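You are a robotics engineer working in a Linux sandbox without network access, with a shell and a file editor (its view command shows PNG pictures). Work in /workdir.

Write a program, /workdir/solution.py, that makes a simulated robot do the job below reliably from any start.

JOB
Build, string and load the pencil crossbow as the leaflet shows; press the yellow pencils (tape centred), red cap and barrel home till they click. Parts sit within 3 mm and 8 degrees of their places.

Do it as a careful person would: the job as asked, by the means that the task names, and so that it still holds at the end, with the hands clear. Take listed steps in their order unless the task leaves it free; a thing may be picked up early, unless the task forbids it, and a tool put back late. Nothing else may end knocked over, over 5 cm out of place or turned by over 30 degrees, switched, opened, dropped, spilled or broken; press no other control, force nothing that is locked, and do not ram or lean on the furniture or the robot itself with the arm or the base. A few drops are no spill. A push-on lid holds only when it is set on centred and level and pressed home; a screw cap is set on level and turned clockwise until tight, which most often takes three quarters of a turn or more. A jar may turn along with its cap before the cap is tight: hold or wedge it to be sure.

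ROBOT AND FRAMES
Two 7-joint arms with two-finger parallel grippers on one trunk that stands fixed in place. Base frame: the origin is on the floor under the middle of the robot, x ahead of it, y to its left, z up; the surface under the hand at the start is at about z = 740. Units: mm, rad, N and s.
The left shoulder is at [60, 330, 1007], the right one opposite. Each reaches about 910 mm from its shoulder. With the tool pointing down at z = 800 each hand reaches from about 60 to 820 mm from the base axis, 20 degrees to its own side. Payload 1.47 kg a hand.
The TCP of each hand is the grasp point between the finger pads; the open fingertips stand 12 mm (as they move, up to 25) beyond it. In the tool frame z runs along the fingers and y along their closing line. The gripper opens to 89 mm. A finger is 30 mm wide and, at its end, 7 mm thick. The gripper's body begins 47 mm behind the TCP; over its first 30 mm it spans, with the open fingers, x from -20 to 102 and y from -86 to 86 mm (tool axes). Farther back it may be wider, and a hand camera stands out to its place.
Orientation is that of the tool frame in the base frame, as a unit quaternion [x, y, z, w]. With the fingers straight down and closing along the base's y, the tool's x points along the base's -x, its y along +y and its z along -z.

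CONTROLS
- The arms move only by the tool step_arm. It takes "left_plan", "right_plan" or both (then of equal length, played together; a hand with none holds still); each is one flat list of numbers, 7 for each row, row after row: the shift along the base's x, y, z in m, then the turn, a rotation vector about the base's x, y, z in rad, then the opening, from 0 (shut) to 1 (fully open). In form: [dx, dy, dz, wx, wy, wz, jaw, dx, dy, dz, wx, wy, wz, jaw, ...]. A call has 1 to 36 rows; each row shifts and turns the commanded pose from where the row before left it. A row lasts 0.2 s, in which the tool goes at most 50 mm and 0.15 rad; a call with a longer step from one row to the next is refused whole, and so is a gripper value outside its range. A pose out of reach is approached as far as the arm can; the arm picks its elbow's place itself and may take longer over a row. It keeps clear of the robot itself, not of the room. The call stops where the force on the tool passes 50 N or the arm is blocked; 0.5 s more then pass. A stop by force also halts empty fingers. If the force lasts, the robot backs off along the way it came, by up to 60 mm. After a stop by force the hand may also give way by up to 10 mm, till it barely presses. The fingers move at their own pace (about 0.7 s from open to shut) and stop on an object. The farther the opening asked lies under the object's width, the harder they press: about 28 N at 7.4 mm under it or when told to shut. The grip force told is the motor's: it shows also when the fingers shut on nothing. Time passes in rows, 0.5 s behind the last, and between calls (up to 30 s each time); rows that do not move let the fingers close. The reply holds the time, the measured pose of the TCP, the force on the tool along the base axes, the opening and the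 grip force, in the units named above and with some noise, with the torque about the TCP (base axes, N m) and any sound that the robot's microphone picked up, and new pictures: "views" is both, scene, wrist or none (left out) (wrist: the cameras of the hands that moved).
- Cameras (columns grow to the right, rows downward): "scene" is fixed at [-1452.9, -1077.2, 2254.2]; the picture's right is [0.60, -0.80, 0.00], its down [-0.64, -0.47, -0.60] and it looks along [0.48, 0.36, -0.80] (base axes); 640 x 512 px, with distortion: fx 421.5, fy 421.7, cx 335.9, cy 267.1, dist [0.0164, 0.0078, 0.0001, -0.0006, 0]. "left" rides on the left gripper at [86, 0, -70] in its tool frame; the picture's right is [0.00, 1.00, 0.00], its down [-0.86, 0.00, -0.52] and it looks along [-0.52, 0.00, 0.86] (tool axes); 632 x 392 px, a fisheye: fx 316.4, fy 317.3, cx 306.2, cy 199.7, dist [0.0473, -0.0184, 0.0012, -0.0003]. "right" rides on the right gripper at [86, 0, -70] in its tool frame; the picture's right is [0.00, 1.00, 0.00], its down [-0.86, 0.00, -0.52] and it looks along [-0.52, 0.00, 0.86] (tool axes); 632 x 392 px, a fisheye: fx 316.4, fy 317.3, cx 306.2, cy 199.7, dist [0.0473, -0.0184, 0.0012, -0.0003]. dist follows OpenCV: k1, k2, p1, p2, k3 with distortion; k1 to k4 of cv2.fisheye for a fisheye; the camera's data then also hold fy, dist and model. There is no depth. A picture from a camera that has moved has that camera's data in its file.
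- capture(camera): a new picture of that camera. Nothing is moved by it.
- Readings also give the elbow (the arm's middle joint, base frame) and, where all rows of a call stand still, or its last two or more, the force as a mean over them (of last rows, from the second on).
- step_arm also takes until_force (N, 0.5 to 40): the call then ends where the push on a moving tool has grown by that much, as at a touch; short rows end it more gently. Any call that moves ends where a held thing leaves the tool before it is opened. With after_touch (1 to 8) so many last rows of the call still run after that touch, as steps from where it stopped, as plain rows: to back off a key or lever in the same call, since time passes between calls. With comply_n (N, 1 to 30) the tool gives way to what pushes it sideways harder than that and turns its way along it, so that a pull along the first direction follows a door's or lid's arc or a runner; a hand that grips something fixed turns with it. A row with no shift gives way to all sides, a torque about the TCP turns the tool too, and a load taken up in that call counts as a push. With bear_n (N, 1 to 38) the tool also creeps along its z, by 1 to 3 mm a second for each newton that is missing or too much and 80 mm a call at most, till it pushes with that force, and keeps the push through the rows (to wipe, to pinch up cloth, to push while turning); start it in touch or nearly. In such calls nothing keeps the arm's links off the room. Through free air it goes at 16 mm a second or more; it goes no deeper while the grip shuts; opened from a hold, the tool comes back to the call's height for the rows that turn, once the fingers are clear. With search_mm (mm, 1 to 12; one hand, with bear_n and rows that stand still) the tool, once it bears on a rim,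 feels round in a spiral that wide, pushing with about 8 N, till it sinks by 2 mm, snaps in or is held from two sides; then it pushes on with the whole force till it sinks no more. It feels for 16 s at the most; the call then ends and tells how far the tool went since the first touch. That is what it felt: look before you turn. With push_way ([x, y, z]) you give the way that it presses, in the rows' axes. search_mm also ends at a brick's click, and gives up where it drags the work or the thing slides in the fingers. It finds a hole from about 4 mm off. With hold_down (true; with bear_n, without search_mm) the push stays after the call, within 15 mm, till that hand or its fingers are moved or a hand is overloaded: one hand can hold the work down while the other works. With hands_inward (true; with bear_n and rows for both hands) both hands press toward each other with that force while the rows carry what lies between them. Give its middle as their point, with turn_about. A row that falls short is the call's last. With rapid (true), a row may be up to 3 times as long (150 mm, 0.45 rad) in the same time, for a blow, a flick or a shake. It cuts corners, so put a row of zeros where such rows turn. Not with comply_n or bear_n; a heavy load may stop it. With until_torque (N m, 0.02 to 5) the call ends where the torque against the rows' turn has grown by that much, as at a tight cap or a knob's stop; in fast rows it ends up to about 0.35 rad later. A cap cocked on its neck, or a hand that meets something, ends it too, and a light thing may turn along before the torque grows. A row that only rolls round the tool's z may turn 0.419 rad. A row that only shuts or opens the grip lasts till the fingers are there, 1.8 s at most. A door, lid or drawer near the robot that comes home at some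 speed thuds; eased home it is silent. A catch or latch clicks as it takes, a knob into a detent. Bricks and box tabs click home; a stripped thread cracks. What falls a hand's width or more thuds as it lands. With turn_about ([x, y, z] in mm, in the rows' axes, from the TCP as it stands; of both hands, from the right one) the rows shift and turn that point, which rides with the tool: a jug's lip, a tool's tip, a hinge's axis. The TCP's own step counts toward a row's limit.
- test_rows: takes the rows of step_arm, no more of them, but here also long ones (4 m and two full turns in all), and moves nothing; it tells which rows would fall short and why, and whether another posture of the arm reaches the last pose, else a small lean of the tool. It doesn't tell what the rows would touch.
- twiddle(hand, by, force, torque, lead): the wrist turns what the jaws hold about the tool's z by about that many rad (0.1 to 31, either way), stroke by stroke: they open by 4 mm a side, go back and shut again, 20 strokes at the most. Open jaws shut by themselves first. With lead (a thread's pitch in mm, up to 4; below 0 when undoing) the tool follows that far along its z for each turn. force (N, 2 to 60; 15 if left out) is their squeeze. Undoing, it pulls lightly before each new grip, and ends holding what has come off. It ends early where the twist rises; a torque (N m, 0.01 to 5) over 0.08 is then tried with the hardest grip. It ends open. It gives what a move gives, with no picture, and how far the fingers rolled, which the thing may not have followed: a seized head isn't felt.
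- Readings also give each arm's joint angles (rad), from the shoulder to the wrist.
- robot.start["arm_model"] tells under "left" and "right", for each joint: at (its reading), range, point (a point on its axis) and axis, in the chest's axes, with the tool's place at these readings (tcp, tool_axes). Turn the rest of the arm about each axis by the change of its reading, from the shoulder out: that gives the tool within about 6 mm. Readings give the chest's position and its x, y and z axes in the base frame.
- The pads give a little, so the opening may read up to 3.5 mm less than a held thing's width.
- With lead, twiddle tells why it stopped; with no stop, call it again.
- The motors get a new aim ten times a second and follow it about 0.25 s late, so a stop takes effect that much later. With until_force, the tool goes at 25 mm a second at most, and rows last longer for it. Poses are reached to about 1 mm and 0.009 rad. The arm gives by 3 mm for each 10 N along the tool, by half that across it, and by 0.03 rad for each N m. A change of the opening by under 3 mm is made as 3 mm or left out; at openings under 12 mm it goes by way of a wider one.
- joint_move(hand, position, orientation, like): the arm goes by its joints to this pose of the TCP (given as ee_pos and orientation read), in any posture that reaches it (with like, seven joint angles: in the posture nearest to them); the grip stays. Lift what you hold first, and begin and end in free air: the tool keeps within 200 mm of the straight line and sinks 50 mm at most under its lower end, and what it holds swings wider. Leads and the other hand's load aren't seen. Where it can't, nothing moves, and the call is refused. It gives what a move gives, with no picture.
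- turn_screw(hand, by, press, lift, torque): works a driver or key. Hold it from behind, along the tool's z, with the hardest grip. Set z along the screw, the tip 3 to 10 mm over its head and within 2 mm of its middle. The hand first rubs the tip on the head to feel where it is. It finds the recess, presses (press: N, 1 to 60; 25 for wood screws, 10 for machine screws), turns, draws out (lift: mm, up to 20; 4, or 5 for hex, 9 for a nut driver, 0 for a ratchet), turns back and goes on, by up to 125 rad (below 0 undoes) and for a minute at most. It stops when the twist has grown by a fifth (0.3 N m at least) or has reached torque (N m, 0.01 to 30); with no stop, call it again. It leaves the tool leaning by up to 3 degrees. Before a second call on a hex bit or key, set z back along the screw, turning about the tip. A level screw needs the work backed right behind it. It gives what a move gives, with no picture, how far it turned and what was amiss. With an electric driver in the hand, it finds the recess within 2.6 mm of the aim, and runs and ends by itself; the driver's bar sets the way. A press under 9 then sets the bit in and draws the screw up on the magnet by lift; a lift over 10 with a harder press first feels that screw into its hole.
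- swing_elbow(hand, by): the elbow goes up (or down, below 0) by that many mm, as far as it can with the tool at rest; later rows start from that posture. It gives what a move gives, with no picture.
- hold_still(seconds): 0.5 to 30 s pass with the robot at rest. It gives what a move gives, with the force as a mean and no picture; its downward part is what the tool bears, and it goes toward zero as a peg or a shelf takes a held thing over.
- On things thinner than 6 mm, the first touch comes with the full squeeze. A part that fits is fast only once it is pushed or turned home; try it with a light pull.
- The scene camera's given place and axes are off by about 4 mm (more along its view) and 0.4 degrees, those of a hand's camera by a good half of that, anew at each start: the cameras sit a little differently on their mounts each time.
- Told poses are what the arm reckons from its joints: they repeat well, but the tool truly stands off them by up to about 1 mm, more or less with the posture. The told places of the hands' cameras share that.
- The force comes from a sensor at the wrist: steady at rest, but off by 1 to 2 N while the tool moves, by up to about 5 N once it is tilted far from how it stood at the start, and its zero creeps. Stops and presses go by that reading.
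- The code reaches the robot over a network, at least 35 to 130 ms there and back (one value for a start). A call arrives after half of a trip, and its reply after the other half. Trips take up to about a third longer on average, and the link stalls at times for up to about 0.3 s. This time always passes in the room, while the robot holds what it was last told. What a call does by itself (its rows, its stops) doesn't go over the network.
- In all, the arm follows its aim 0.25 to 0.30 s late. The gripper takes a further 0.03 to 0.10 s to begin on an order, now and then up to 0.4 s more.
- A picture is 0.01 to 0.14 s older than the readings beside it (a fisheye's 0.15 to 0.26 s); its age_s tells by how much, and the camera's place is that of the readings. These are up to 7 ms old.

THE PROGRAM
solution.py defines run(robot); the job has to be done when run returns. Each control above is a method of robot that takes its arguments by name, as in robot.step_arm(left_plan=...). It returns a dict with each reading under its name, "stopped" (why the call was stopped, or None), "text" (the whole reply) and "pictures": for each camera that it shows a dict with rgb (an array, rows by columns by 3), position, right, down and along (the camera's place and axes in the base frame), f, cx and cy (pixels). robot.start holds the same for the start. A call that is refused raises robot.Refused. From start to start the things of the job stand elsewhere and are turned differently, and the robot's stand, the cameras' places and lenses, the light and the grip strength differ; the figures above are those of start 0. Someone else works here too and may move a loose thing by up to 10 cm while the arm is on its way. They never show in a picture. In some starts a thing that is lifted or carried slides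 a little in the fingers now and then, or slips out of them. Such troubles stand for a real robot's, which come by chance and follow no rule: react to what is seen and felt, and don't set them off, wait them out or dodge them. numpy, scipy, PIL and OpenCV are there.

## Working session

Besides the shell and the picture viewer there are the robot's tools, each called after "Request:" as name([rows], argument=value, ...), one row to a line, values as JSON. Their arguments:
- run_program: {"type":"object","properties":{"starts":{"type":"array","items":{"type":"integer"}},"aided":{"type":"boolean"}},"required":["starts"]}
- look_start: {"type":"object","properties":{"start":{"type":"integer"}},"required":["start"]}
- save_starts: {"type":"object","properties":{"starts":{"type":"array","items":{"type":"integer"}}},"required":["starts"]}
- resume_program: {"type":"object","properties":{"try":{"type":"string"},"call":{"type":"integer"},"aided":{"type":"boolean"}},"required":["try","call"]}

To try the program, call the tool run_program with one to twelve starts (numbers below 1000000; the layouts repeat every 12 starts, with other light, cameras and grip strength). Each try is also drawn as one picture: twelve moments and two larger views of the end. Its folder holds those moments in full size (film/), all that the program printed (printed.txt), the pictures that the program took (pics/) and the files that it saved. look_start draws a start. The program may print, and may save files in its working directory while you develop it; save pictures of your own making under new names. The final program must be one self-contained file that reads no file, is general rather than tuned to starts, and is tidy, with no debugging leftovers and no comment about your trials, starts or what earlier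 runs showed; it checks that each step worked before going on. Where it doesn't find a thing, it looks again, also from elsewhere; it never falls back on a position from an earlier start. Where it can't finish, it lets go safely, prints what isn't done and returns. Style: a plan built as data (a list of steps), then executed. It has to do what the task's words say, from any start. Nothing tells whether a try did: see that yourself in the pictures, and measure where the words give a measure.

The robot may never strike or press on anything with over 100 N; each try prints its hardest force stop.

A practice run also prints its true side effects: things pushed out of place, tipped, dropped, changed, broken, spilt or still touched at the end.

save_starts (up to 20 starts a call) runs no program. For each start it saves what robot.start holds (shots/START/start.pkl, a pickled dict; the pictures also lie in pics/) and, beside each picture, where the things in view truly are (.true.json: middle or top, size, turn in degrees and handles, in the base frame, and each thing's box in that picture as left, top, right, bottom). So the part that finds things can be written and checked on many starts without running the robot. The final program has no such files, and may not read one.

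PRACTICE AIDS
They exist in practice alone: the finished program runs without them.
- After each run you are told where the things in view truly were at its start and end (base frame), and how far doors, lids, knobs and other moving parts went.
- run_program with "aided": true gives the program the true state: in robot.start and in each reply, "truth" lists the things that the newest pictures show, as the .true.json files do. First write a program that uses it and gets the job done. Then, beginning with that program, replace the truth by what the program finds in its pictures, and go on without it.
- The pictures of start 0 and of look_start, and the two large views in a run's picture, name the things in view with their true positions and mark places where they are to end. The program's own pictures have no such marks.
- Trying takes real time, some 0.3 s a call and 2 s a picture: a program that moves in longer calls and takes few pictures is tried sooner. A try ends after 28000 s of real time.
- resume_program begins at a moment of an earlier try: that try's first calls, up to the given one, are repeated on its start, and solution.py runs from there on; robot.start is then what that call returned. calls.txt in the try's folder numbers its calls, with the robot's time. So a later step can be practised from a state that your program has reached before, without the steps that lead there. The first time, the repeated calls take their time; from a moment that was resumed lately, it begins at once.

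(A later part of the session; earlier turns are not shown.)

```bash
cd /workdir; cat src/d_find.py
```

```text
# ---------------------------------------------------------------- colours

# Colours are logs of red and blue over green, counted from those of the wooden boards.
HUES = {"green": (-0.73, -0.31), "blue": (-0.57, 0.76), "orange": (0.43, -0.57), "pink": (0.32, 0.25),
        "yellow": (0.08, -0.68), "red": (0.84, 0.11)}
SOLID = (*HUES, "black")
BROWN, GREY, BLACK = (0.19, -0.12), (-0.11, 0.14), (-0.115, 0.195)


@functools.lru_cache(8)
def chroma(view):
    """Each pixel's colour, as two logs of ratios, and the log of its brightness."""
    logs = np.log(cv2.GaussianBlur(view.rgb.astype(np.float32), (0, 0), 0.8) + 4)
    return np.dstack([logs[..., 0] - logs[..., 1], logs[..., 2] - logs[..., 1], logs.mean(2)])


def learn_wood(views):
    """Finds the colour that the boards have in the pictures of one camera."""
    pixels = np.vstack([chroma(v)[::3, ::3].reshape(-1, 3) for v in views])
    pixels, mount = pixels[pixels[:, 2] > np.percentile(pixels[:, 2], 60), :2], views[0].mount
    for width in (0.07, 0.06, 0.05, 0.04, 0.03, 0.03, 0.03):
        weight = np.exp(-0.5 * (((pixels - mount.wood) / width) ** 2).sum(1))
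        mount.wood = weight @ pixels / weight.sum()


def ramp(x, low, high):
    return np.clip((x - low) / (high - low), 0, 1)


@functools.lru_cache(8)
def relief(view):
    """How much brighter each pixel is than those around it, with boards and table brought to one level."""
    blueness = np.clip((chroma(view)[..., :2] - view.mount.wood) @ unit(GREY) / np.linalg.norm(GREY), 0, 1.3)
    level = chroma(view)[..., 2] + 0.24 * cv2.GaussianBlur(blueness, (0, 0), 1.0)
    around = cv2.medianBlur(np.clip(80 * (level - 2.8), 0, 255).astype(np.uint8), 81) / 80 + 2.806
    return (level - around).astype(np.float32)


@functools.lru_cache(24)
def colour_map(view, colour):
    """How much each pixel looks like the colour, from 0 to 1."""
    tint, light = chroma(view)[..., :2] - np.float32(view.mount.wood), chroma(view)[..., 2]
    if colour in HUES:
        size, way = np.linalg.norm(HUES[colour]), unit(HUES[colour])
        along, across = tint @ way, tint @ [-way[1], way[0]]
        like = ramp(along / size, 0.3, 0.6) * np.exp(-(across / (0.06 + 0.25 * np.abs(along))) ** 2)
    elif colour == "wood":
        like = np.exp(-0.5 * (tint ** 2).sum(2) / 0.055 ** 2)
    elif colour == "brown":
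        like = np.exp(-0.5 * ((tint - BROWN) ** 2).sum(2) / 0.09 ** 2) * ramp(-relief(view), 0, 0.2)
    elif colour == "black":
        dark = ramp(np.percentile(light, 90) - light, 0.7, 1.15) * ramp(np.linalg.norm(tint - BLACK, axis=2), 0.21, 0.12)
        like = cv2.morphologyEx(np.float32(dark), cv2.MORPH_CLOSE, cv2.getStructuringElement(cv2.MORPH_ELLIPSE, (7, 7)))
    elif colour == "rough":
        slope = np.sqrt(np.square(gradient(chroma(view) * np.float32([1.5, 1.5, 1]))).sum((0, 3)))
        vivid = cv2.dilate(ramp(np.linalg.norm(tint - [-0.05, 0.05], axis=2), 0.2, 0.35), np.ones((7, 7)))
        like = ramp(slope, 0.018, 0.04) * (1 - vivid)
    elif colour == "print":
        fine = light - cv2.GaussianBlur(light, (0, 0), 3)
        like = ramp(cv2.GaussianBlur(np.abs(fine), (0, 0), 4), 0.015, 0.04)
    else:
        stands_out = np.maximum(ramp(relief(view), 0.05, 0.15), 0.6 * ramp(-relief(view), 0.12, 0.3))
        like = stands_out * ramp(np.linalg.norm(tint - [-0.06, 0.06], axis=2), 0.14, 0.08)
    return like.astype(np.float32)


def outline_mask(view, pieces, T, margin):
    """1 in the picture where convex pieces stand, and for a margin of pixels around them."""
    mask = np.zeros(view.rgb.shape[:2], np.uint8)
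    for piece in pieces:
        pixels = view.project(apply(T, ((piece[:, None] + piece) / 2).reshape(-1, 3)))
        cv2.fillConvexPoly(mask, cv2.convexHull(np.clip(pixels, -2000, 2000).round().astype(np.int32)), 1)
    return cv2.dilate(mask, np.ones((2 * margin + 1,) * 2))


@functools.lru_cache(8)
def finger_mask(view):
    """1 where the hand stands in its camera's way."""
    outline = zip(view.opening / 2 + np.array([0, 12, 0, 45]), fingertip(view.opening) - np.array([0, 0, 60, 60]))
    pieces = mirrored([np.array([[x, y, z] for y, z in outline for x in (-18, 18)])], 1)
    return outline_mask(view, pieces, view.tool(), 4)


def shows(view, point, margin=15):
    pixel = view.project(point)
    return bool(view.inside(pixel, margin)) and not sample(finger_mask(view), pixel)


# ---------------------------------------------------------------- searching the table

CELL = 3.0
BOARDS = ("jig", "rack", "tray")
AREA = (185, 960, -560, 700)


def unexplained(view, colour, known):
    """A colour's likeness, less what known bodies account for. Of a board, these are its edges and its rests."""
    mask = np.zeros(view.rgb.shape[:2], np.uint8)
    for body in [body for body in known if body.seen_at(view) is not None]:
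        board = body.kind in BOARDS
        if colour != "black" or body.kind != "rack":
            mask |= outline_mask(view, body.shape.pieces[board:], body.seen_at(view), 4)
        if board:
            slab = body.shape.pieces[0]
            for a, b, _, _ in faces_and_edges(slab)[1]:
                line = view.project(apply(body.T, np.linspace(slab[a], slab[b], 16)))
                cv2.polylines(mask, [np.clip(line, -2000, 2000).round().astype(np.int32)], False, 1, 6)
    return cv2.GaussianBlur(colour_map(view, colour) * (1 - np.float32(0.8) * mask), (0, 0), 2 if colour == "rough" else 0.3)


def atlas(views, colour, height, area, known):
    """A colour's likeness on a level plane over the table, as a mean over the views."""
    x, y = np.meshgrid(np.arange(*area[:2], CELL), np.arange(*area[2:], CELL), indexing="ij")
    points = np.dstack([x, y, np.full(x.shape, TABLE + height)])
    total, weights = np.zeros(x.shape), np.full(x.shape, 1e-3)
    for view in views:
        pixels = view.project(points)
        weight = view.inside(pixels) * (1 - sample(finger_mask(view), pixels)) * unit(view.eye() - points)[..., 2] ** 3
        total += weight * sample(unexplained(view, colour, known), pixels)
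        weights += weight
    return (total / weights).astype(np.float32)


def match(views, probes, yaws, area=AREA, count=4, spacing=20.0, known=()):
    """The places and yaws on the table at which a pattern fits best, as (score, pose).

    Each probe is a colour, a height, points (x, y) and a weight: below 0 where the colour should be lacking.
    """
    margin = int(max(np.linalg.norm(p[2], axis=1).max() for p in probes) / CELL) + 2
    maps = {}
    for colour, height, _, _ in probes:
        if (colour, height) not in maps:
            maps[colour, height] = atlas(views, colour, height, np.add(area, CELL * margin * np.array([-1, 1, -1, 1])), known)
    rows, columns = np.array(next(iter(maps.values())).shape) - 2 * margin
    best, best_yaw = np.full((rows, columns), -9, np.float32), np.zeros((rows, columns))
    for yaw in yaws:
        score = np.zeros_like(best)
        for colour, height, points, weight in probes:
            part = np.zeros_like(best)
            for i, j in margin + np.round(np.array(points) @ turn(EZ, yaw)[:2, :2].T / CELL).astype(int):
                part += maps[colour, height][i:i + rows, j:j + columns]
            score += part * (weight / len(points))
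        best_yaw[score > best] = yaw
        best = np.maximum(best, score)
    found = []
    for _ in range(count):
        i, j = np.unravel_index(best.argmax(), best.shape)
        found.append((float(best[i, j]), shift(area[0] + CELL * i, area[2] + CELL * j, TABLE) @ turn(EZ, best_yaw[i, j])))
        cv2.circle(best, (int(j), int(i)), int(spacing / CELL), -9, -1)
    return found


def rim(x0, x1, y0, y1, inset, count=8):
    corners = np.array([(x0 + inset, y0 + inset), (x1 - inset, y0 + inset), (x1 - inset, y1 - inset), (x0 + inset, y1 - inset)])
    return np.vstack([np.linspace(a, b, count, endpoint=False) for a, b in zip(corners, np.roll(corners, -1, 0))])


def wooden(height, *limits):
    return [("wood", height, rim(*limits, 6), 1), ("wood", height, rim(*limits, -9), -1)]


def lattice(xs, ys):
    return np.array(list(itertools.product(xs, ys)), float)


PATTERNS = {
    "jig": wooden(26, -165, 75, -87.5, 87.5) + [
        ("brown", 58, [(32, 0), (48, 0), (-14, 0), (0, 14), (0, -14), (0, 34), (0, -34), (-86, 6), (-86, -6)], 1)],
    "rack": wooden(BOARD, -110, 110, -150, 150) + [
        ("brown", 19, [(x + s * 6, y) for x, y, _, _ in RACK_RESTS for s in (-1, 1)], 1),
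        ("green", 25, lattice([0, 40], [-60, 10, 80]), 0.4), ("yellow", 25, lattice([-80, -40], [-60, -15, 35, 80]), 0.4)],
    "tray": wooden(BOARD, -110, 110, -150, 150) + [("brown", 19, [r[:2] for r in TRAY_RESTS], 0.3)],
    "leaflet": [("print", z, lattice([z * 147 / 264], np.linspace(-190, 190, 12)), 0.33) for z in (0, 50, 110)] + [
        ("print", z, lattice([z * 147 / 264], [-235, 235]), -0.1) for z in (0, 50, 110)] + [
        ("print", 0, lattice([-16, -24], np.linspace(-190, 190, 12)), -0.7)],
}


ON_TABLE = (30, 30, 0.01, 1e-4, 1e-4, 0.2)
LEVEL = (30, 30, 30, 1e-4, 1e-4, 0.5)
ON_AXIS = (30, 30, 30, 1e-3, 0.1, 0.1)
COLOURS = {"saddle": "blue", "cap": "red", "tip": "orange", "yellow": "yellow", "green": "green", "barrel": "black",
           "band": "rough", "peg": "rough", "dart": "pale"}
RODS = ("yellow", "green", "barrel", "dart")
LEAST_SCORE = collections.defaultdict(lambda: 0.45, peg=0.33, dart=0.4, barrel=0.5)


class Part(Body):
    """A body of a known kind."""

    def __init__(self, kind, T, spread=None, hand=None):
        super().__init__(SHAPES[kind], T, spread, hand, COLOURS.get(kind))
        self.kind, self.plausible = kind, True

    def spot(self):
        return self.T @ shift(*anchor(self.kind))

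    def convincing(self):
        return self.plausible and self.score > LEAST_SCORE[self.kind]


def anchor(kind):
    """The point of a part at which its pattern is sighted."""
    return SHAPES[kind].centre if kind in ("peg", "dart") else SHAPES[kind].weight_centre


def ring(radius, count=12):
    return radius * np.array([[np.cos(a), np.sin(a)] for a in 2 * np.pi * np.arange(count) / count])


def part_pattern(kind, z):
    """The probes for a part whose middle is at a height, and the yaws to try."""
    colour = COLOURS[kind]
    if kind == "peg":
        return [(colour, z, lattice(range(-33, 34, 6), [-6, 0, 6]), 1), (colour, z, rim(-54, 54, -28, 28, 0, 5), -0.5)], range(0, 180, 10)
    if kind not in RODS:
        inner, outer = {"saddle": (9, 28), "cap": (11, 48), "tip": (6, 36), "band": (10, 26)}[kind]
        return [(colour, z, np.vstack([ring(inner, 8), ring(inner / 2, 4)]), 1), (colour, z, ring(outer), -1)], [0]
    half = {"yellow": 84, "green": 84, "barrel": 37, "dart": 32}[kind]
    along = np.linspace(-half, half, 15)
    probes = [(colour, z, lattice(along[np.abs(along) > 15] if kind == "yellow" else along, [0]), 1),
              (colour, z, lattice(along, [-10, 10]), -1)]
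    if kind == "dart":
        return probes + [("pink", z, lattice([36, 40, 44], [-2, 2]), 1.5)], range(0, 360, 3)
    return probes + [(colour, z, lattice([-half - 12, half + 12], [0]), -0.3)], np.arange(0, 180, 3 if half < 50 else 1.5)


@functools.lru_cache(None)
def resting_attitudes(kind):
    """The ways in which a part can lie on a level top."""
    shape = SHAPES[kind]
    hull, ups = ConvexHull(shape.corners), []
    for corners, plane in zip(shape.corners[hull.simplices], hull.equations):
        foot = shape.weight_centre - (plane[:3] @ shape.weight_centre + plane[3]) * plane[:3]
        if (np.linalg.lstsq(np.vstack([corners.T, np.ones(3)]), np.r_[foot, 1], rcond=None)[0] > -0.02).all():
            ups += [-plane[:3]] * all(angle(-plane[:3], S[:3, :3] @ up) > 10 for up in ups for S in SYMMETRIES[kind])
    return [pose(Rotation.align_vectors([EZ], [up])[0].as_matrix()) for up in ups]


def attitudes(kind, spot, thorough):
    """Orientations from which to look for a part."""
    if kind in RODS:
        slopes = (0, 5, -5, 10, -10, 16, -16, 24, -24) if thorough else (0,)
        return [turn(EZ, heading(spot[:3, 0]) + yaw) @ turn(EY, slope) for yaw in (0, -2, 2) for slope in slopes]
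    span = {"saddle": 90, "band": 180}.get(kind, 360)
    resting = [turn(EZ, yaw) @ R for R in resting_attitudes(kind) for yaw in range(0, span if R[2, 2] > 0.9 else 360, 12)]
    leaning = [turn(EZ, yaw + way) @ turn(EX, 20) @ turn(EZ, -way) for yaw in range(0, span, 12) for way in range(0, 360, 60)]
    any_way = [pose(R) for R in Rotation.random(900 * (kind == "tip"), random_state=1).as_matrix()]
    return resting + (leaning + any_way) * thorough


def gap(a, b, limit):
    """How far apart two bodies are, up to a limit; below 0 where they overlap."""
    if np.linalg.norm(a.middle() - b.middle()) < a.shape.radius + b.shape.radius + limit:
        for one, other in ((a, b), (b, a)):
            points = apply(inverse(other.T) @ one.T, one.shape.skin)
            points = points[(np.abs(points - other.shape.centre) < other.shape.half + limit).all(1)]
            if len(points):
                limit = min(limit, -other.shape.depth(points).max())
    return limit


def clearance(body, others, limit):
    """How far a body is from the table and from other bodies, up to a limit."""
    low = body.heights()[0]
    limit = min(limit, low - TABLE)
    for other in others:
        if other.heights()[1] > low - limit:
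            limit = gap(body, other, limit)
    return limit


def colour_cover(part, view):
    """How well a part's outline and the patch of its colour cover each other, from 0 to 1."""
    mask, like = outline_mask(view, part.shape.pieces, part.T, 0), colour_map(view, part.colour)
    margin = (4 if part.kind in RODS else 12) * view.focal[0] / np.linalg.norm(view.eye() - part.middle())
    seen = outline_mask(view, part.shape.pieces, part.T, min(int(margin), 40)) * (1 - finger_mask(view))
    return (like * mask * seen).sum() / ((np.maximum(like, mask) * seen).sum() + 1)


def judge(part, views, screens):
    """Rates a fitted pose by its edges, by the colour that it covers and by whether the part could lie so."""
    free = clearance(part, screens, 15)
    cover = np.mean([colour_cover(part, view) for view in views]) if part.colour in SOLID else 0.5
    part.agreement = agreement(part, views, screens)
    part.merit = part.score + part.agreement + cover - 0.2 * max(-free - 1.5 - (part.kind in RODS), 0) - 0.02 * max(free - 2, 0)
    part.plausible = cover > 0.25 and free < 12
    return part


def levelled(part):
    """The nearest pose in which a part stands upright, if there is one within 25 degrees."""
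    up = max((part.T[:3, :3] @ S[:3, 2] for S in SYMMETRIES[part.kind]), key=lambda up: up[2])
    if part.kind in RODS or angle(up, EZ) > 25:
        return None
    return nudged(part.T, np.r_[0, 0, 0, unit(np.cross(up, EZ)) * np.radians(angle(up, EZ))])


def recognise(kind, spot, views, screens, thorough, hunch=None):
    """The best fitting pose of a part that was sighted at a spot. A hunch is one more pose to start from."""
    place, seeds, fits = spot[:3, 3], [], []
    scale = np.mean([v.focal[0] / np.linalg.norm(v.eye() - place) for v in views])
    shifts = grid(*{"peg": (14, 8, 8), "cap": (10, 6, 6)}.get(kind, (6, 6, 6)), step=2)

    def refine(T, spread=ON_AXIS if kind in RODS else LOOSE):
        part = Part(kind, T, spread)
        align(part, views, grid(3, 3, 3), screens)
        fits.append(judge(fit([part], views, (max(2.5 * scale, 3), 3, 2, 1.5), screens, settle=False), views, screens))

    def best():
        return max(fits, key=lambda part: part.merit)

    for R in attitudes(kind, spot, thorough):
        part = Part(kind, shift(*place) @ R @ shift(*-anchor(kind)))
        moves = apply(R, shifts)
        moves[:, 2] = np.maximum(moves[:, 2], TABLE - 2 - part.heights()[0])
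        seeds.append((align(part, views, moves, most=None if kind in RODS else 100, blur=max(1.5, round(1.2 * scale))), part.T))
    seeds = [T for _, T in sorted(seeds, key=lambda seed: -seed[0])]
    for T in seeds[:12 if thorough and kind not in RODS else 4] + [hunch] * (hunch is not None):
        refine(T)
    if kind == "tip":
        for T in [best().T @ turn(EZ, yaw) @ turn(EX, flip) for yaw in (0, 90, 180, 270) for flip in (0, 180)]:
            refine(T)
    if thorough and kind in RODS:
        refine(sweep(Part(kind, best().T), views, 18, screens).T)
    for degrees in (9, 5) if thorough else ():
        if best().score < LEAST_SCORE[kind] + 0.2:
            about, back = best().spot(), shift(*-anchor(kind))
            for axis, sign in itertools.product(np.eye(3)[kind in RODS:], (1, -1)):
                refine(about @ turn(axis, sign * degrees / (3 if kind in RODS else 1)) @ back)
    for part in sorted(fits, key=lambda part: -part.merit)[:3]:
        if levelled(part) is not None:
            refine(levelled(part), LEVEL)
            fits[-1].merit += 0.06 if part.colour == "rough" else 0.015
    return best()


def sight(kind, views, area, known, heights, count=1):
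    """The spots within an area that look most like a part, known bodies apart."""
    masks = [b for b in known if COLOURS[kind] in ("rough", "black") or b.kind not in BOARDS]
    masks += [Part("label", b.T) for b in masks if b.kind in ("rack", "tray")]
    matches = [(score, raised(T, z)) for z in heights for score, T in match(views, *part_pattern(kind, z), area, count, 32, masks)]
    spots = []
    for score, T in sorted(matches, key=lambda m: -m[0]):
        if score > 0.2 and all(np.linalg.norm((T - other)[:2, 3]) > 28 for other in spots):
            log("      sight", kind, round(score, 2), T[:3, 3])
            spots.append(T)
    return spots[:count]


def focused(spot, colour, views):
    """A spot moved along the line of sight to where the views agree best on a colour around it."""
    ray = np.mean([view.eye() for view in views], axis=0) - spot[:3, 3]
    moves = np.outer(np.arange(max(TABLE + 4 - spot[2, 3], -36), 37, 2), ray / ray[2])
    points = spot[:3, 3] + moves[:, None] + grid(24, 24, 0, step=3)
    like = np.array([sample(colour_map(view, colour), view.project(points)) for view in views])
    return shift(*moves[(like.var(0).sum(1) / (like.mean(0).sum(1) + 1e-3)).argmin()]) @ spot


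def identify(kind, spots, views, known, thorough, hunch=None):
    """The best fit of a part at any of the spots, or None where no view shows them."""
    fits = []
    for spot in spots:
        near = sorted((v for v in views if shows(v, spot[:3, 3])), key=lambda v: np.linalg.norm(v.eye() - spot[:3, 3]))[:3]
        if near:
            fits.append(recognise(kind, spot, near, known, thorough, hunch))
            if thorough and kind not in RODS and apart(fits[-1].spot(), spot)[0] > 5:
                fits.append(recognise(kind, fits[-1].spot(), near, known, thorough))
            log("      fit", kind, fits[-1].middle(), "tilt", round(angle(fits[-1].T[:3, 2], EZ)), np.array([fits[-1].score, fits[-1].agreement, fits[-1].merit]), fits[-1].plausible)
    return max(fits, key=lambda part: part.merit if thorough else part.agreement, default=None)


def find_furniture(kind, views, taken):
    """The jig, a board or the leaflet, in pictures of the whole table."""
    for _, T in match(views, PATTERNS[kind], range(-45, 46, 2) if kind == "leaflet" else range(0, 360, 3), spacing=60):
        body = Part(kind, T, ON_TABLE)
        if all(np.linalg.norm(body.middle() - other.middle()) > 150 for other in taken):
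            return fit([body], views, (12, 8, 5, 3) if kind == "jig" else (6, 4, 3, 2), taken, settle=False)
    raise Failure(f"the {kind} was not found")
```

```bash
cd /workdir; cat src/e_arm.py src/f_cell.py
```

```text
# ---------------------------------------------------------------- moving the arms

FULL_OPENING = 89.0
SHOULDER = {"left": np.array([60.0, 330.0, 1007.0]), "right": np.array([60.0, -330.0, 1007.0])}
PARK = {hand: shift(275, 490 * side, 1060) @ turn(EZ, 180 + 37 * side) @ DOWN for hand, side in zip(HANDS, (1, -1))}
WRIST, REACH = 247.0, 730.0


def stance(T):
    """A tool pose as place, lean from the vertical (a rotation vector) and yaw."""
    axis = np.cross(-EZ, T[:3, 2])
    lean = unit(axis) * np.arctan2(np.linalg.norm(axis), -T[2, 2])
    return np.r_[T[:3, 3], lean, heading(-rotation(-lean) @ T[:3, 0])]


def from_stance(s):
    return pose(rotation(s[3:6]), s[:3]) @ turn(EZ, s[6]) @ DOWN


def leaning(yaw, toward, degrees):
    """A tool orientation whose fingers point some degrees off the vertical, toward a heading."""
    return turn(EZ, toward) @ turn(EY, -degrees) @ turn(EZ, yaw - toward) @ DOWN


def between(stances, mm, rad):
    """Poses along straight legs through the stances, no farther apart than the given steps."""
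    poses = []
    for a, b in zip(stances, stances[1:]):
        d = b - a
        turning = np.hypot(np.linalg.norm(d[3:6]), np.radians(d[6]) * (1 + 0.3 * np.linalg.norm(a[3:6] + b[3:6])))
        count = int(np.ceil(max(np.linalg.norm(d[:3]) / mm, turning / rad, 1e-3)))
        poses += [from_stance(a + d * (k + 1) / count) for k in range(count)]
    return poses


class Chain:
    """An arm's joints, for choosing postures with the elbow up and room left in every joint."""

    def __init__(self, start, hand):
        self.hand, model = hand, start["arm_model"][hand]
        chest = pose(np.array(start["chest axes"], float).T, start["chest position"])
        self.at, self.range = np.array(model["at"]), np.array(model["range"])
        self.points, self.axes = apply(chest, model["point"]), unit(np.array(model["axis"]) @ chest[:3, :3].T)
        self.tool = chest @ pose(Rotation.from_matrix(np.array(model["tool_axes"]).T).as_matrix(), model["tcp"])

    def forward(self, joints):
        """The tool's pose, and the joints' points and axes."""
        T, points, axes = np.eye(4), [], []
        for point, axis, change in zip(self.points, self.axes, joints - self.at):
            points.append(apply(T, point))
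            axes.append(T[:3, :3] @ axis)
            R = rotation(axis * change)
            T = T @ pose(R, point - R @ point)
        return T @ self.tool, np.array(points), np.array(axes)

    def links(self, joints):
        """Points along the arm from the elbow to the hand."""
        T, points, _ = self.forward(joints)
        line = [points[3], points[5], apply(T, [0, 0, -WRIST]), points[6]]
        return np.vstack([np.linspace(a, b, 10) for a, b in zip(line, line[1:])])

    def posture(self, target):
        """Elbow-up joint angles for a tool pose, or None where it lies at or beyond the arm's limits."""
        offset = apply(target, [0, 0, -WRIST]) - SHOULDER[self.hand]
        if np.linalg.norm(offset) > REACH:
            return None
        side = -1 if self.hand == "left" else 1
        joints, free = np.array([side * np.radians(heading(offset)), 0.2, 0, 2, 0, 1, 0]), [0, 1, 3, 4, 5, 6]
        for _ in range(30):
            T, points, axes = self.forward(joints)
            miss = twist_between(T, target) * [1, 1, 1, 300, 300, 300]
            if np.linalg.norm(miss) < 0.5:
                joints[6] = np.radians(wrap(np.degrees(joints[6])))
                spare = np.ptp(self.range, axis=1) / 2 - np.abs(joints - self.range.mean(1))
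                return joints if joints[3] > 0.3 and abs(joints[5]) > 0.2 and spare.min() > 0.15 else None
            J = np.hstack([np.cross(axes, T[:3, 3] - points), 300 * axes])[free].T
            step = np.linalg.solve(J.T @ J + 30 * np.eye(6), J.T @ miss)
            joints[free] += step / max(1, np.abs(step).max() / 0.5)
        return None


class Arm:
    """One arm with its gripper and camera. Poses are the tool's true ones, as far as they are known."""

    def __init__(self, rig, hand):
        self.rig, self.hand = rig, hand
        self.mount = Mount(self.reading(), rig.robot.start["pictures"][hand])
        self.chain = Chain(rig.robot.start, hand)
        self.jaw = FULL_OPENING
        self.load, self.width = None, 0.0

    def read(self, name):
        return np.array(self.rig.reply[f"{self.hand}_{name}"], float)

    def reading(self):
        return pose(Rotation.from_quat(self.read("orientation")).as_matrix(), self.read("ee_pos"))

    def tool(self):
        return self.mount.true_tool(self.reading())

    def opening(self):
        return float(self.read("opening"))

    def force(self):
        return self.read("contact_force")

    def joints(self):
        return self.read("joint angles")

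    def bearing(self, point):
        return heading(point - SHOULDER[self.hand])

    def stances(self, targets):
        """The stances from here through the targets, each yaw taken the way that the last joint can go."""
        side = 1 if self.hand == "left" else -1
        path = [stance(self.tool())]
        middle = path[0][6] - self.bearing(path[0][:3]) - side * np.degrees(self.joints()[6])
        for T in targets:
            s = stance(T)
            centre = middle + self.bearing(s[:3])
            short = path[-1][6] + wrap(s[6] - path[-1][6])
            s[6] = short if abs(short - path[-1][6]) < 12 or abs(short - centre) < 180 else centre + wrap(s[6] - centre)
            path.append(s)
        return path

    def row(self, twist):
        return np.r_[twist[:3] / 1000, twist[3:], self.jaw / FULL_OPENING]

    def rows(self, poses):
        return [self.row(twist_between(a, b)) for a, b in zip([self.tool()] + poses, poses)]

    def still(self, count):
        return [self.row(np.zeros(6))] * count

    def plan(self, rows):
        return {self.hand + "_plan": [float(x) for row in rows for x in row]}

    def reaches(self, targets):
        """Whether the arm can go through all the targets from where it is."""
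        rows = self.rows(between(self.stances(targets), 150, 0.45))
        try:
            return "every row is in reach" in self.rig.robot.test_rows(**self.plan(rows[:36]))["text"]
        except self.rig.robot.Refused:
            return False

    def play(self, rows, **options):
        """Sends rows. Gives the reason why they were stopped, if they were."""
        for k in range(0, len(rows), 36):
            self.rig.take(self.rig.robot.step_arm(**self.plan(rows[k:k + 36]), **options))
            if self.rig.reply["stopped"]:
                break
        return self.rig.reply["stopped"]

    def move(self, *targets, mm=45.0, rad=0.135, rest=0, **options):
        return self.play(self.rows(between(self.stances(targets), mm, rad)) + self.still(rest), **options)

    def swing(self, T, joints):
        """Goes to a pose in free air by the joints. Tells whether it got there."""
        told = self.mount.reading_for(T)
        try:
            self.rig.take(self.rig.robot.joint_move(
                hand=self.hand, position=told[:3, 3].tolist(), like=joints.tolist(),
                orientation=Rotation.from_matrix(told[:3, :3]).as_quat().tolist()))
        except self.rig.robot.Refused as refusal:
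            log("   refused", refusal)
            return False
        return self.at(T)

    def at(self, T):
        distance, degrees = apart(self.tool(), T)
        return distance < 6 and degrees < 4

    def settle(self, target, within=0.25):
        """Creeps up to a nearby pose until the readings agree with it."""
        for _ in range(4):
            if max(apart(self.tool(), target)) < within:
                break
            self.move(target, mm=10, rest=1)

    def lift(self, by, **options):
        return self.move(raised(self.tool(), by), mm=15, **options)

    def feel(self):
        self.play(self.still(3))
        return self.force()

    def set_jaw(self, opening):
        if opening != self.jaw:
            self.jaw = opening
            self.play(self.still(2))

    def look(self):
        picture = self.rig.robot.capture(camera=self.hand)["pictures"][self.hand]
        return View(self.hand, self.mount, picture, self.read("ee_pos"), self.opening())


class Rig:
    """The robot, its last readings and the clicks that it has heard."""

    def __init__(self, robot):
        self.robot, self.reply, self.clicks = robot, robot.start, 0
        self.arms = {hand: Arm(self, hand) for hand in HANDS}

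    def take(self, reply):
        self.reply = reply
        self.clicks += any(word in str(reply.get("heard")) for word in ("snap", "click"))

    def other(self, arm):
        return self.arms["left" if arm.hand == "right" else "right"]
# ---------------------------------------------------------------- knowing the table, and getting about over it

# x, y, z and yaw of the hands' views of the whole table
SURVEY = {"left": [(330, 400, 990, 36), (560, 400, 1045, 32), (560, 130, 1045, 2), (330, 130, 990, 0)],
          "right": [(330, -340, 990, -26), (560, -340, 1045, -25), (560, -100, 1045, 0), (330, -80, 990, 0)]}
# Views of one point: turn and lean of the hand, then the point's polar angle, side angle and distance from the camera
CALIBRATION = [(0, 0, 20, 0, 200), (0, 25, 25, 0, 170), (55, 0, 30, 20, 150), (115, 0, 35, -15, 150), (175, 0, 35, 10, 150)]
CLOSE_UP = [(0, 0, 18, -28, 165), (0, 0, 18, 28, 165), (0, 0, 40, 0, 165)]
ROD_VIEWS = [(0, 0, 24, -22, 195), (0, 0, 24, 22, 195)]
CHECK_VIEWS = [(0, 0, 22, -25, 160), (0, 0, 22, 25, 160)]
SEARCH_ORDER = ("saddle", "cap", "tip", "yellow", "green", "barrel", "dart", "peg", "band")
# Margins round the boards, along x and y: where the parts are laid out, and where the table ends
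LAID_OUT, TABLE_TOP = (-15, 200, -130, 60), (-25, 260, -170, 120)
WALL = 305.0  # from the middle of the rack to the wall on its left, at the least
SLIDING = (5, 5, 0.01, 1e-4, 1e-4, 0.04)


def around(point, reach):
    return point[0] - reach, point[0] + reach, point[1] - reach, point[1] + reach


def lifted(hand, T, z):
    """A tool pose brought up to a height, and in toward the shoulder as far as the arm's reach asks."""
    T = raised(T, max(z - T[2, 3], 0))
    wrist = apply(T, [0, 0, -WRIST]) - SHOULDER[hand]
    excess = np.linalg.norm(wrist[:2]) - np.sqrt(max((REACH - 8) ** 2 - wrist[2] ** 2, 0))
    return shift(*-unit(wrist[:2]) * max(excess, 0)) @ T


class Cell:
    """What is known of the things on the table: the furniture, the loose parts and those that are built in."""

    def __init__(self, robot, kinds):
        self.rig = Rig(robot)
        self.arms = self.rig.arms
        self.kinds = kinds
        self.furniture, self.built, self.loose = {}, {}, []
        self.decoys, self.spoilt = [], []
        self.surveys = self.misses = self.attempt = self.clicks = 0
        self.holder = self.combed = None

    def bodies(self, without=()):
        return [b for b in [*self.furniture.values(), *self.built.values(), *self.loose] if b not in without]

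    def jig(self):
        return self.furniture["jig"].T

    def move_furniture(self, kind, T):
        log("      moved", kind, rel(self.furniture[kind].T, T))
        for part in self.built.values() if kind == "jig" else ():
            part.T = T @ inverse(self.jig()) @ part.T
        self.furniture[kind].T = T

    # ------------------------------------------------------------ free room

    def room(self, arm, T, opening, limit=12.0, load=None, without=(), alone=False):
        """How far the hand at a pose, with its load, is from all else, up to a limit. Alone, it has no other hand to mind."""
        obstacles, other = self.bodies(without), self.rig.other(arm)
        wall = self.furniture["rack"].T[1, 3] + WALL if "rack" in self.furniture else np.inf
        if not alone:
            obstacles += [Body(shape, other.tool()) for shape in hand_shapes(other.opening())]
        for mover in [Body(shape, T) for shape in hand_shapes(opening)] + ([Body(load.shape, T @ load.T)] if load else []):
            limit = min(clearance(mover, obstacles, limit), wall - apply(mover.T, mover.shape.corners)[:, 1].max())
            if limit < 0:
                break
        return limit

    def free(self, arm, poses, margin):
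        """Whether the hand can go through poses, keeping as much of a margin as it has at their ends."""
        def room(T):
            return self.room(arm, T, arm.opening(), margin, arm.load)

        least = min(room(arm.tool()), max(room(poses[-1]), 1.0)) - 1
        return all(room(T) > least for T in poses)

    # ------------------------------------------------------------ travel

    def follow(self, arm, path, margin=14, **pace):
        """Goes along straight legs, if they are free and in reach. Tells whether it got to their end."""
        if not self.free(arm, between(arm.stances(path), 12, 0.1), margin) or not arm.reaches(path):
            return False
        arm.move(*path, rest=2, **pace)
        self.check_load(arm)
        return arm.at(path[-1])

    def glide(self, arm, target):
        here = arm.tool()
        near = apart(here, target)[0] < 200
        low = max(here[2, 3], target[2, 3], TABLE + 80)
        paths = [[lifted(arm.hand, here, z), lifted(arm.hand, target, z), target] for z in low + np.array([0, 20, 40, 70, 110])]
        return any(self.follow(arm, path) for path in [[target]] * bool(near) + paths)

    def swing(self, arm, target):
        for z in TABLE + np.array([140, 210, 290]):
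            start, end = lifted(arm.hand, arm.tool(), z), lifted(arm.hand, target, z)
            joints = arm.chain.posture(end)
            if joints is None:
                continue
            if not arm.at(start):
                arm.move(start)
                self.check_load(arm)
            if self.free(arm, [arm.chain.forward(q)[0] for q in np.linspace(arm.joints(), joints, 40)], 25):
                arrived = arm.swing(end, joints)
                self.check_load(arm)
                if arrived:
                    return self.follow(arm, [target])
        return False

    def travel(self, arm, target, opening=None):
        """Takes a hand through free air to a pose: by the joints where it is far, but low down with a load."""
        other = self.rig.other(arm)
        if self.holder is None and target is not PARK[arm.hand]:
            self.park(other)
        if opening is not None and opening < arm.jaw and self.room(arm, arm.tool(), opening) > 3:
            arm.set_jaw(opening)
        distance, degrees = apart(arm.tool(), target)
        ways = [self.glide, self.swing] if arm.load or distance < 250 and degrees < 45 else [self.swing, self.glide]
        if not any(way(arm, target) for way in ways):
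            log("   no direct way", stance(arm.tool()), stance(target))
            if not self.swing(arm, PARK[arm.hand]) or not any(way(arm, target) for way in ways):
                raise Failure(f"the {arm.hand} hand found no way to its aim")
        if opening is not None:
            arm.set_jaw(opening)

    def park(self, arm):
        if not arm.at(PARK[arm.hand]):
            self.travel(arm, PARK[arm.hand])

    def check_load(self, arm):
        """Where the load has left the fingers, notes where to look for it."""
        if arm.load and arm.opening() < 0.5 * arm.width:
            part, arm.load = Part(arm.load.kind, arm.tool() @ arm.load.T), None
            part.T = raised(part.T, TABLE + 15 - part.middle()[2])
            self.loose.append(part)
            raise Failure(f"the {part.kind} slipped out of the fingers")

    # ------------------------------------------------------------ looking

    def viewpoint(self, arm, point, yaw, lean, polar, side, distance):
        """A tool pose that is free and in reach, from which the camera sees a point as nearly as it can the way asked."""
        ray = unit([-np.sin(np.radians(polar)), np.tan(np.radians(side)), np.cos(np.radians(polar))])
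        for farther, more in sorted(itertools.product((0, 20, 45), (0, 10, 20, 30)), key=sum):
            R = leaning(yaw, arm.bearing(point), lean + more)
            T = shift(*point - apply(R, arm.mount.place()[:3, 3] + (distance + farther) * ray)) @ R
            if self.room(arm, T, FULL_OPENING, 16) > 15 and arm.chain.posture(T) is not None:
                return T
        return None

    def inspect(self, arm, point, wishes, yaws=None):
        """Pictures of a point. After a miss they are taken from another side."""
        if self.holder is None:
            self.park(self.rig.other(arm))
        side = 1 if arm.hand == "left" else -1
        if yaws is None:
            yaws = [arm.bearing(point) + 180 + a for a in np.roll([0, 110, -110, 55, -55, 150, -150], -self.misses)]
            if np.linalg.norm(arm.tool()[:3, 3] - point) < 150 and self.misses % 2 == 0:
                yaws.insert(0, stance(arm.tool())[6])
        choices = ([self.viewpoint(arm, point, yaw + side * wish[0], *wish[1:]) for wish in wishes] for yaw in yaws)
        best = []
        for poses in choices:
            best = max(best, [T for T in poses if T is not None], key=len)
            if len(best) == len(wishes):
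                break
        if not best:
            raise Failure("a place can't be seen from anywhere")
        views = []
        for T in best:
            self.travel(arm, T, FULL_OPENING)
            views.append(arm.look())
        return views

    def refit(self, kind, views, screens=(), reach=3):
        """Finds a piece of furniture again near where it was. Tells whether it was there."""
        known = self.furniture[kind]
        body, screens = Part(kind, known.T, SLIDING), self.bodies([known]) + list(screens)
        align(body, views, grid(reach, reach, 0), screens, most=400)
        fit([body], views, (4, 3, 2, 1.5), screens)
        log("      refit", kind, round(body.score, 2), round(body.support))
        if body.score > 0.42 and body.support > 40:
            self.move_furniture(kind, body.T)
            return True
        return False

    def survey(self):
        """Looks over the whole table, and finds the furniture and the parts that are missing."""
        views = []
        for hand, places in SURVEY.items():
            for x, y, z, yaw in places:
                self.travel(self.arms[hand], shift(x, y, z) @ turn(EZ, yaw) @ DOWN, FULL_OPENING)
                views.append(self.arms[hand].look())
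            learn_wood(views[-len(places):])
        for kind in BOARDS + ("leaflet",):
            if kind not in self.furniture:
                self.furniture[kind] = find_furniture(kind, views, self.bodies())
                log("   furniture", kind, self.furniture[kind].middle(), round(heading(self.furniture[kind].T[:3, 0]), 1), round(self.furniture[kind].score, 2))
            elif kind in BOARDS and not self.refit(kind, views, reach=8):
                self.move_furniture(kind, find_furniture(kind, views, [b for b in self.furniture.values() if b.kind != kind]).T)
        if not self.surveys:
            self.calibrate()
            for kind in BOARDS[1:]:
                self.refit(kind, views)
        self.spot_parts(views)
        self.surveys += 1

    def calibrate(self):
        point, views = apply(self.jig(), [-10, 0, 55]), []
        for hand, side in (("right", -1), ("left", 1)):
            arm = self.arms[hand]
            views += self.inspect(arm, point, CALIBRATION, [arm.bearing(point) + side * a for a in (30, 50, 75)])
        jig = calibrate(Part("jig", self.jig(), ON_TABLE), views)
        log("   calibrated", round(jig.score, 2), [arm.mount.error for arm in self.arms.values()])
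        if jig.score < 0.6 or any(np.abs(arm.mount.error / Mount.SPREAD).max() > 5 for arm in self.arms.values()):
            self.furniture = {}
            for arm in self.arms.values():
                arm.mount.error = np.zeros_like(Mount.SPREAD)
            raise Failure("the jig was not made out")
        self.move_furniture("jig", jig.T)

    def span(self, boards, margins):
        """The least and most x, and then y, of some boards with margins around them."""
        corners = np.vstack([apply(self.furniture[board].T, SHAPES[board].corners) for board in boards])
        return np.c_[corners.min(0), corners.max(0)][:2].ravel() + margins

    def spot_parts(self, views):
        """Looks for the parts that are missing: at first where they are laid out, later all over the table."""
        for kind in SEARCH_ORDER:
            area, heights = self.span(BOARDS, TABLE_TOP), (25, 17, 5, 33, 45, 57, 69)
            if not self.surveys:
                area, heights = (self.span(["rack"], 0), [25]) if kind in RODS else (self.span(BOARDS, LAID_OUT), [17])
            for _ in range(self.kinds.count(kind) - sum(part.kind == kind for part in self.bodies())):
                known = self.bodies() + [d for d in self.decoys if d.kind == kind][-3:]
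                spots = sight(kind, views, area, known, heights, 5 if kind == "peg" else 3 if self.surveys else 1)
                part = identify(kind, spots, views, self.bodies(), False)
                self.loose += [part] if part else []

    def make_out(self, guess, views, reach):
        """The part at or near a guess in close pictures, or None."""
        known, spot = self.bodies([guess]) + [arm.load for arm in self.arms.values() if arm.load], guess.spot()
        area = np.clip(around(spot[:3, 3], reach), *self.span(BOARDS, TABLE_TOP).reshape(2, 2).repeat(2, 0).T) + [-4, 4, -4, 4]
        spots = sight(guess.kind, views, area, known, range(5, 76, 7))
        if guess.colour in HUES and guess.kind not in RODS:
            spots = [focused(sighted, guess.colour, views) for sighted in spots]
        if not spots or guess.colour == "rough" and apart(spots[0], spot)[0] > 5:
            spots.append(spot)
        part = identify(guess.kind, spots, views, known, True, guess.T)
        return part if part and part.convincing() else None

    def study(self, guess, arm):
        """Takes a close look at a loose part, and at those next to it. Gives the part as it truly lies, or None."""
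        for _ in range(3):
            views = self.inspect(arm, guess.middle(), ROD_VIEWS if guess.kind in RODS else CLOSE_UP)
            for kind in BOARDS:
                if gap(guess, self.furniture[kind], 40) < 40:
                    self.refit(kind, views)
            part = self.make_out(guess, views, 18) or self.make_out(guess, views, 140)
            self.loose.remove(guess)
            if part is None:
                self.decoys.append(guess)
                self.misses += 1
                return None
            self.loose.append(part)
            if np.linalg.norm(part.middle() - guess.middle()) < 30:
                break
            guess = part
        for other in [other for other in self.loose if other is not part and gap(part, other, 26) < 26]:
            seen = self.make_out(other, views, 12) or other
            other.T, other.score = seen.T, seen.score
            if gap(part, other, 0) < -3:
                self.loose.remove(other)
        log("   studied", part.kind, part.middle(), "tilt", round(angle(part.T[:3, 2], EZ), 1), "yaw", round(heading(part.T[:3, 0]), 1), round(part.score, 2), TRUTH(part))
        return part

    def locate(self, kind, hands, near, besides=None):
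        """A loose part of a kind, freshly studied: the one nearest to a point."""
        for _ in range(7):
            guesses = [part for part in self.loose if part.kind == kind and part is not besides]
            if not guesses:
                self.survey()
                continue
            guess = min(guesses, key=lambda part: np.linalg.norm(part.middle() - near))
            part = self.study(guess, self.handiest(guess.middle(), hands))
            if part:
                return part
        raise Failure(f"no {kind} was found")

    def handiest(self, point, hands=HANDS):
        """The arm that reaches a point best, those named being preferred."""
        return self.arms[min(HANDS, key=lambda h: np.linalg.norm((point - SHOULDER[h])[:2]) - 250 * (h in hands))]
```

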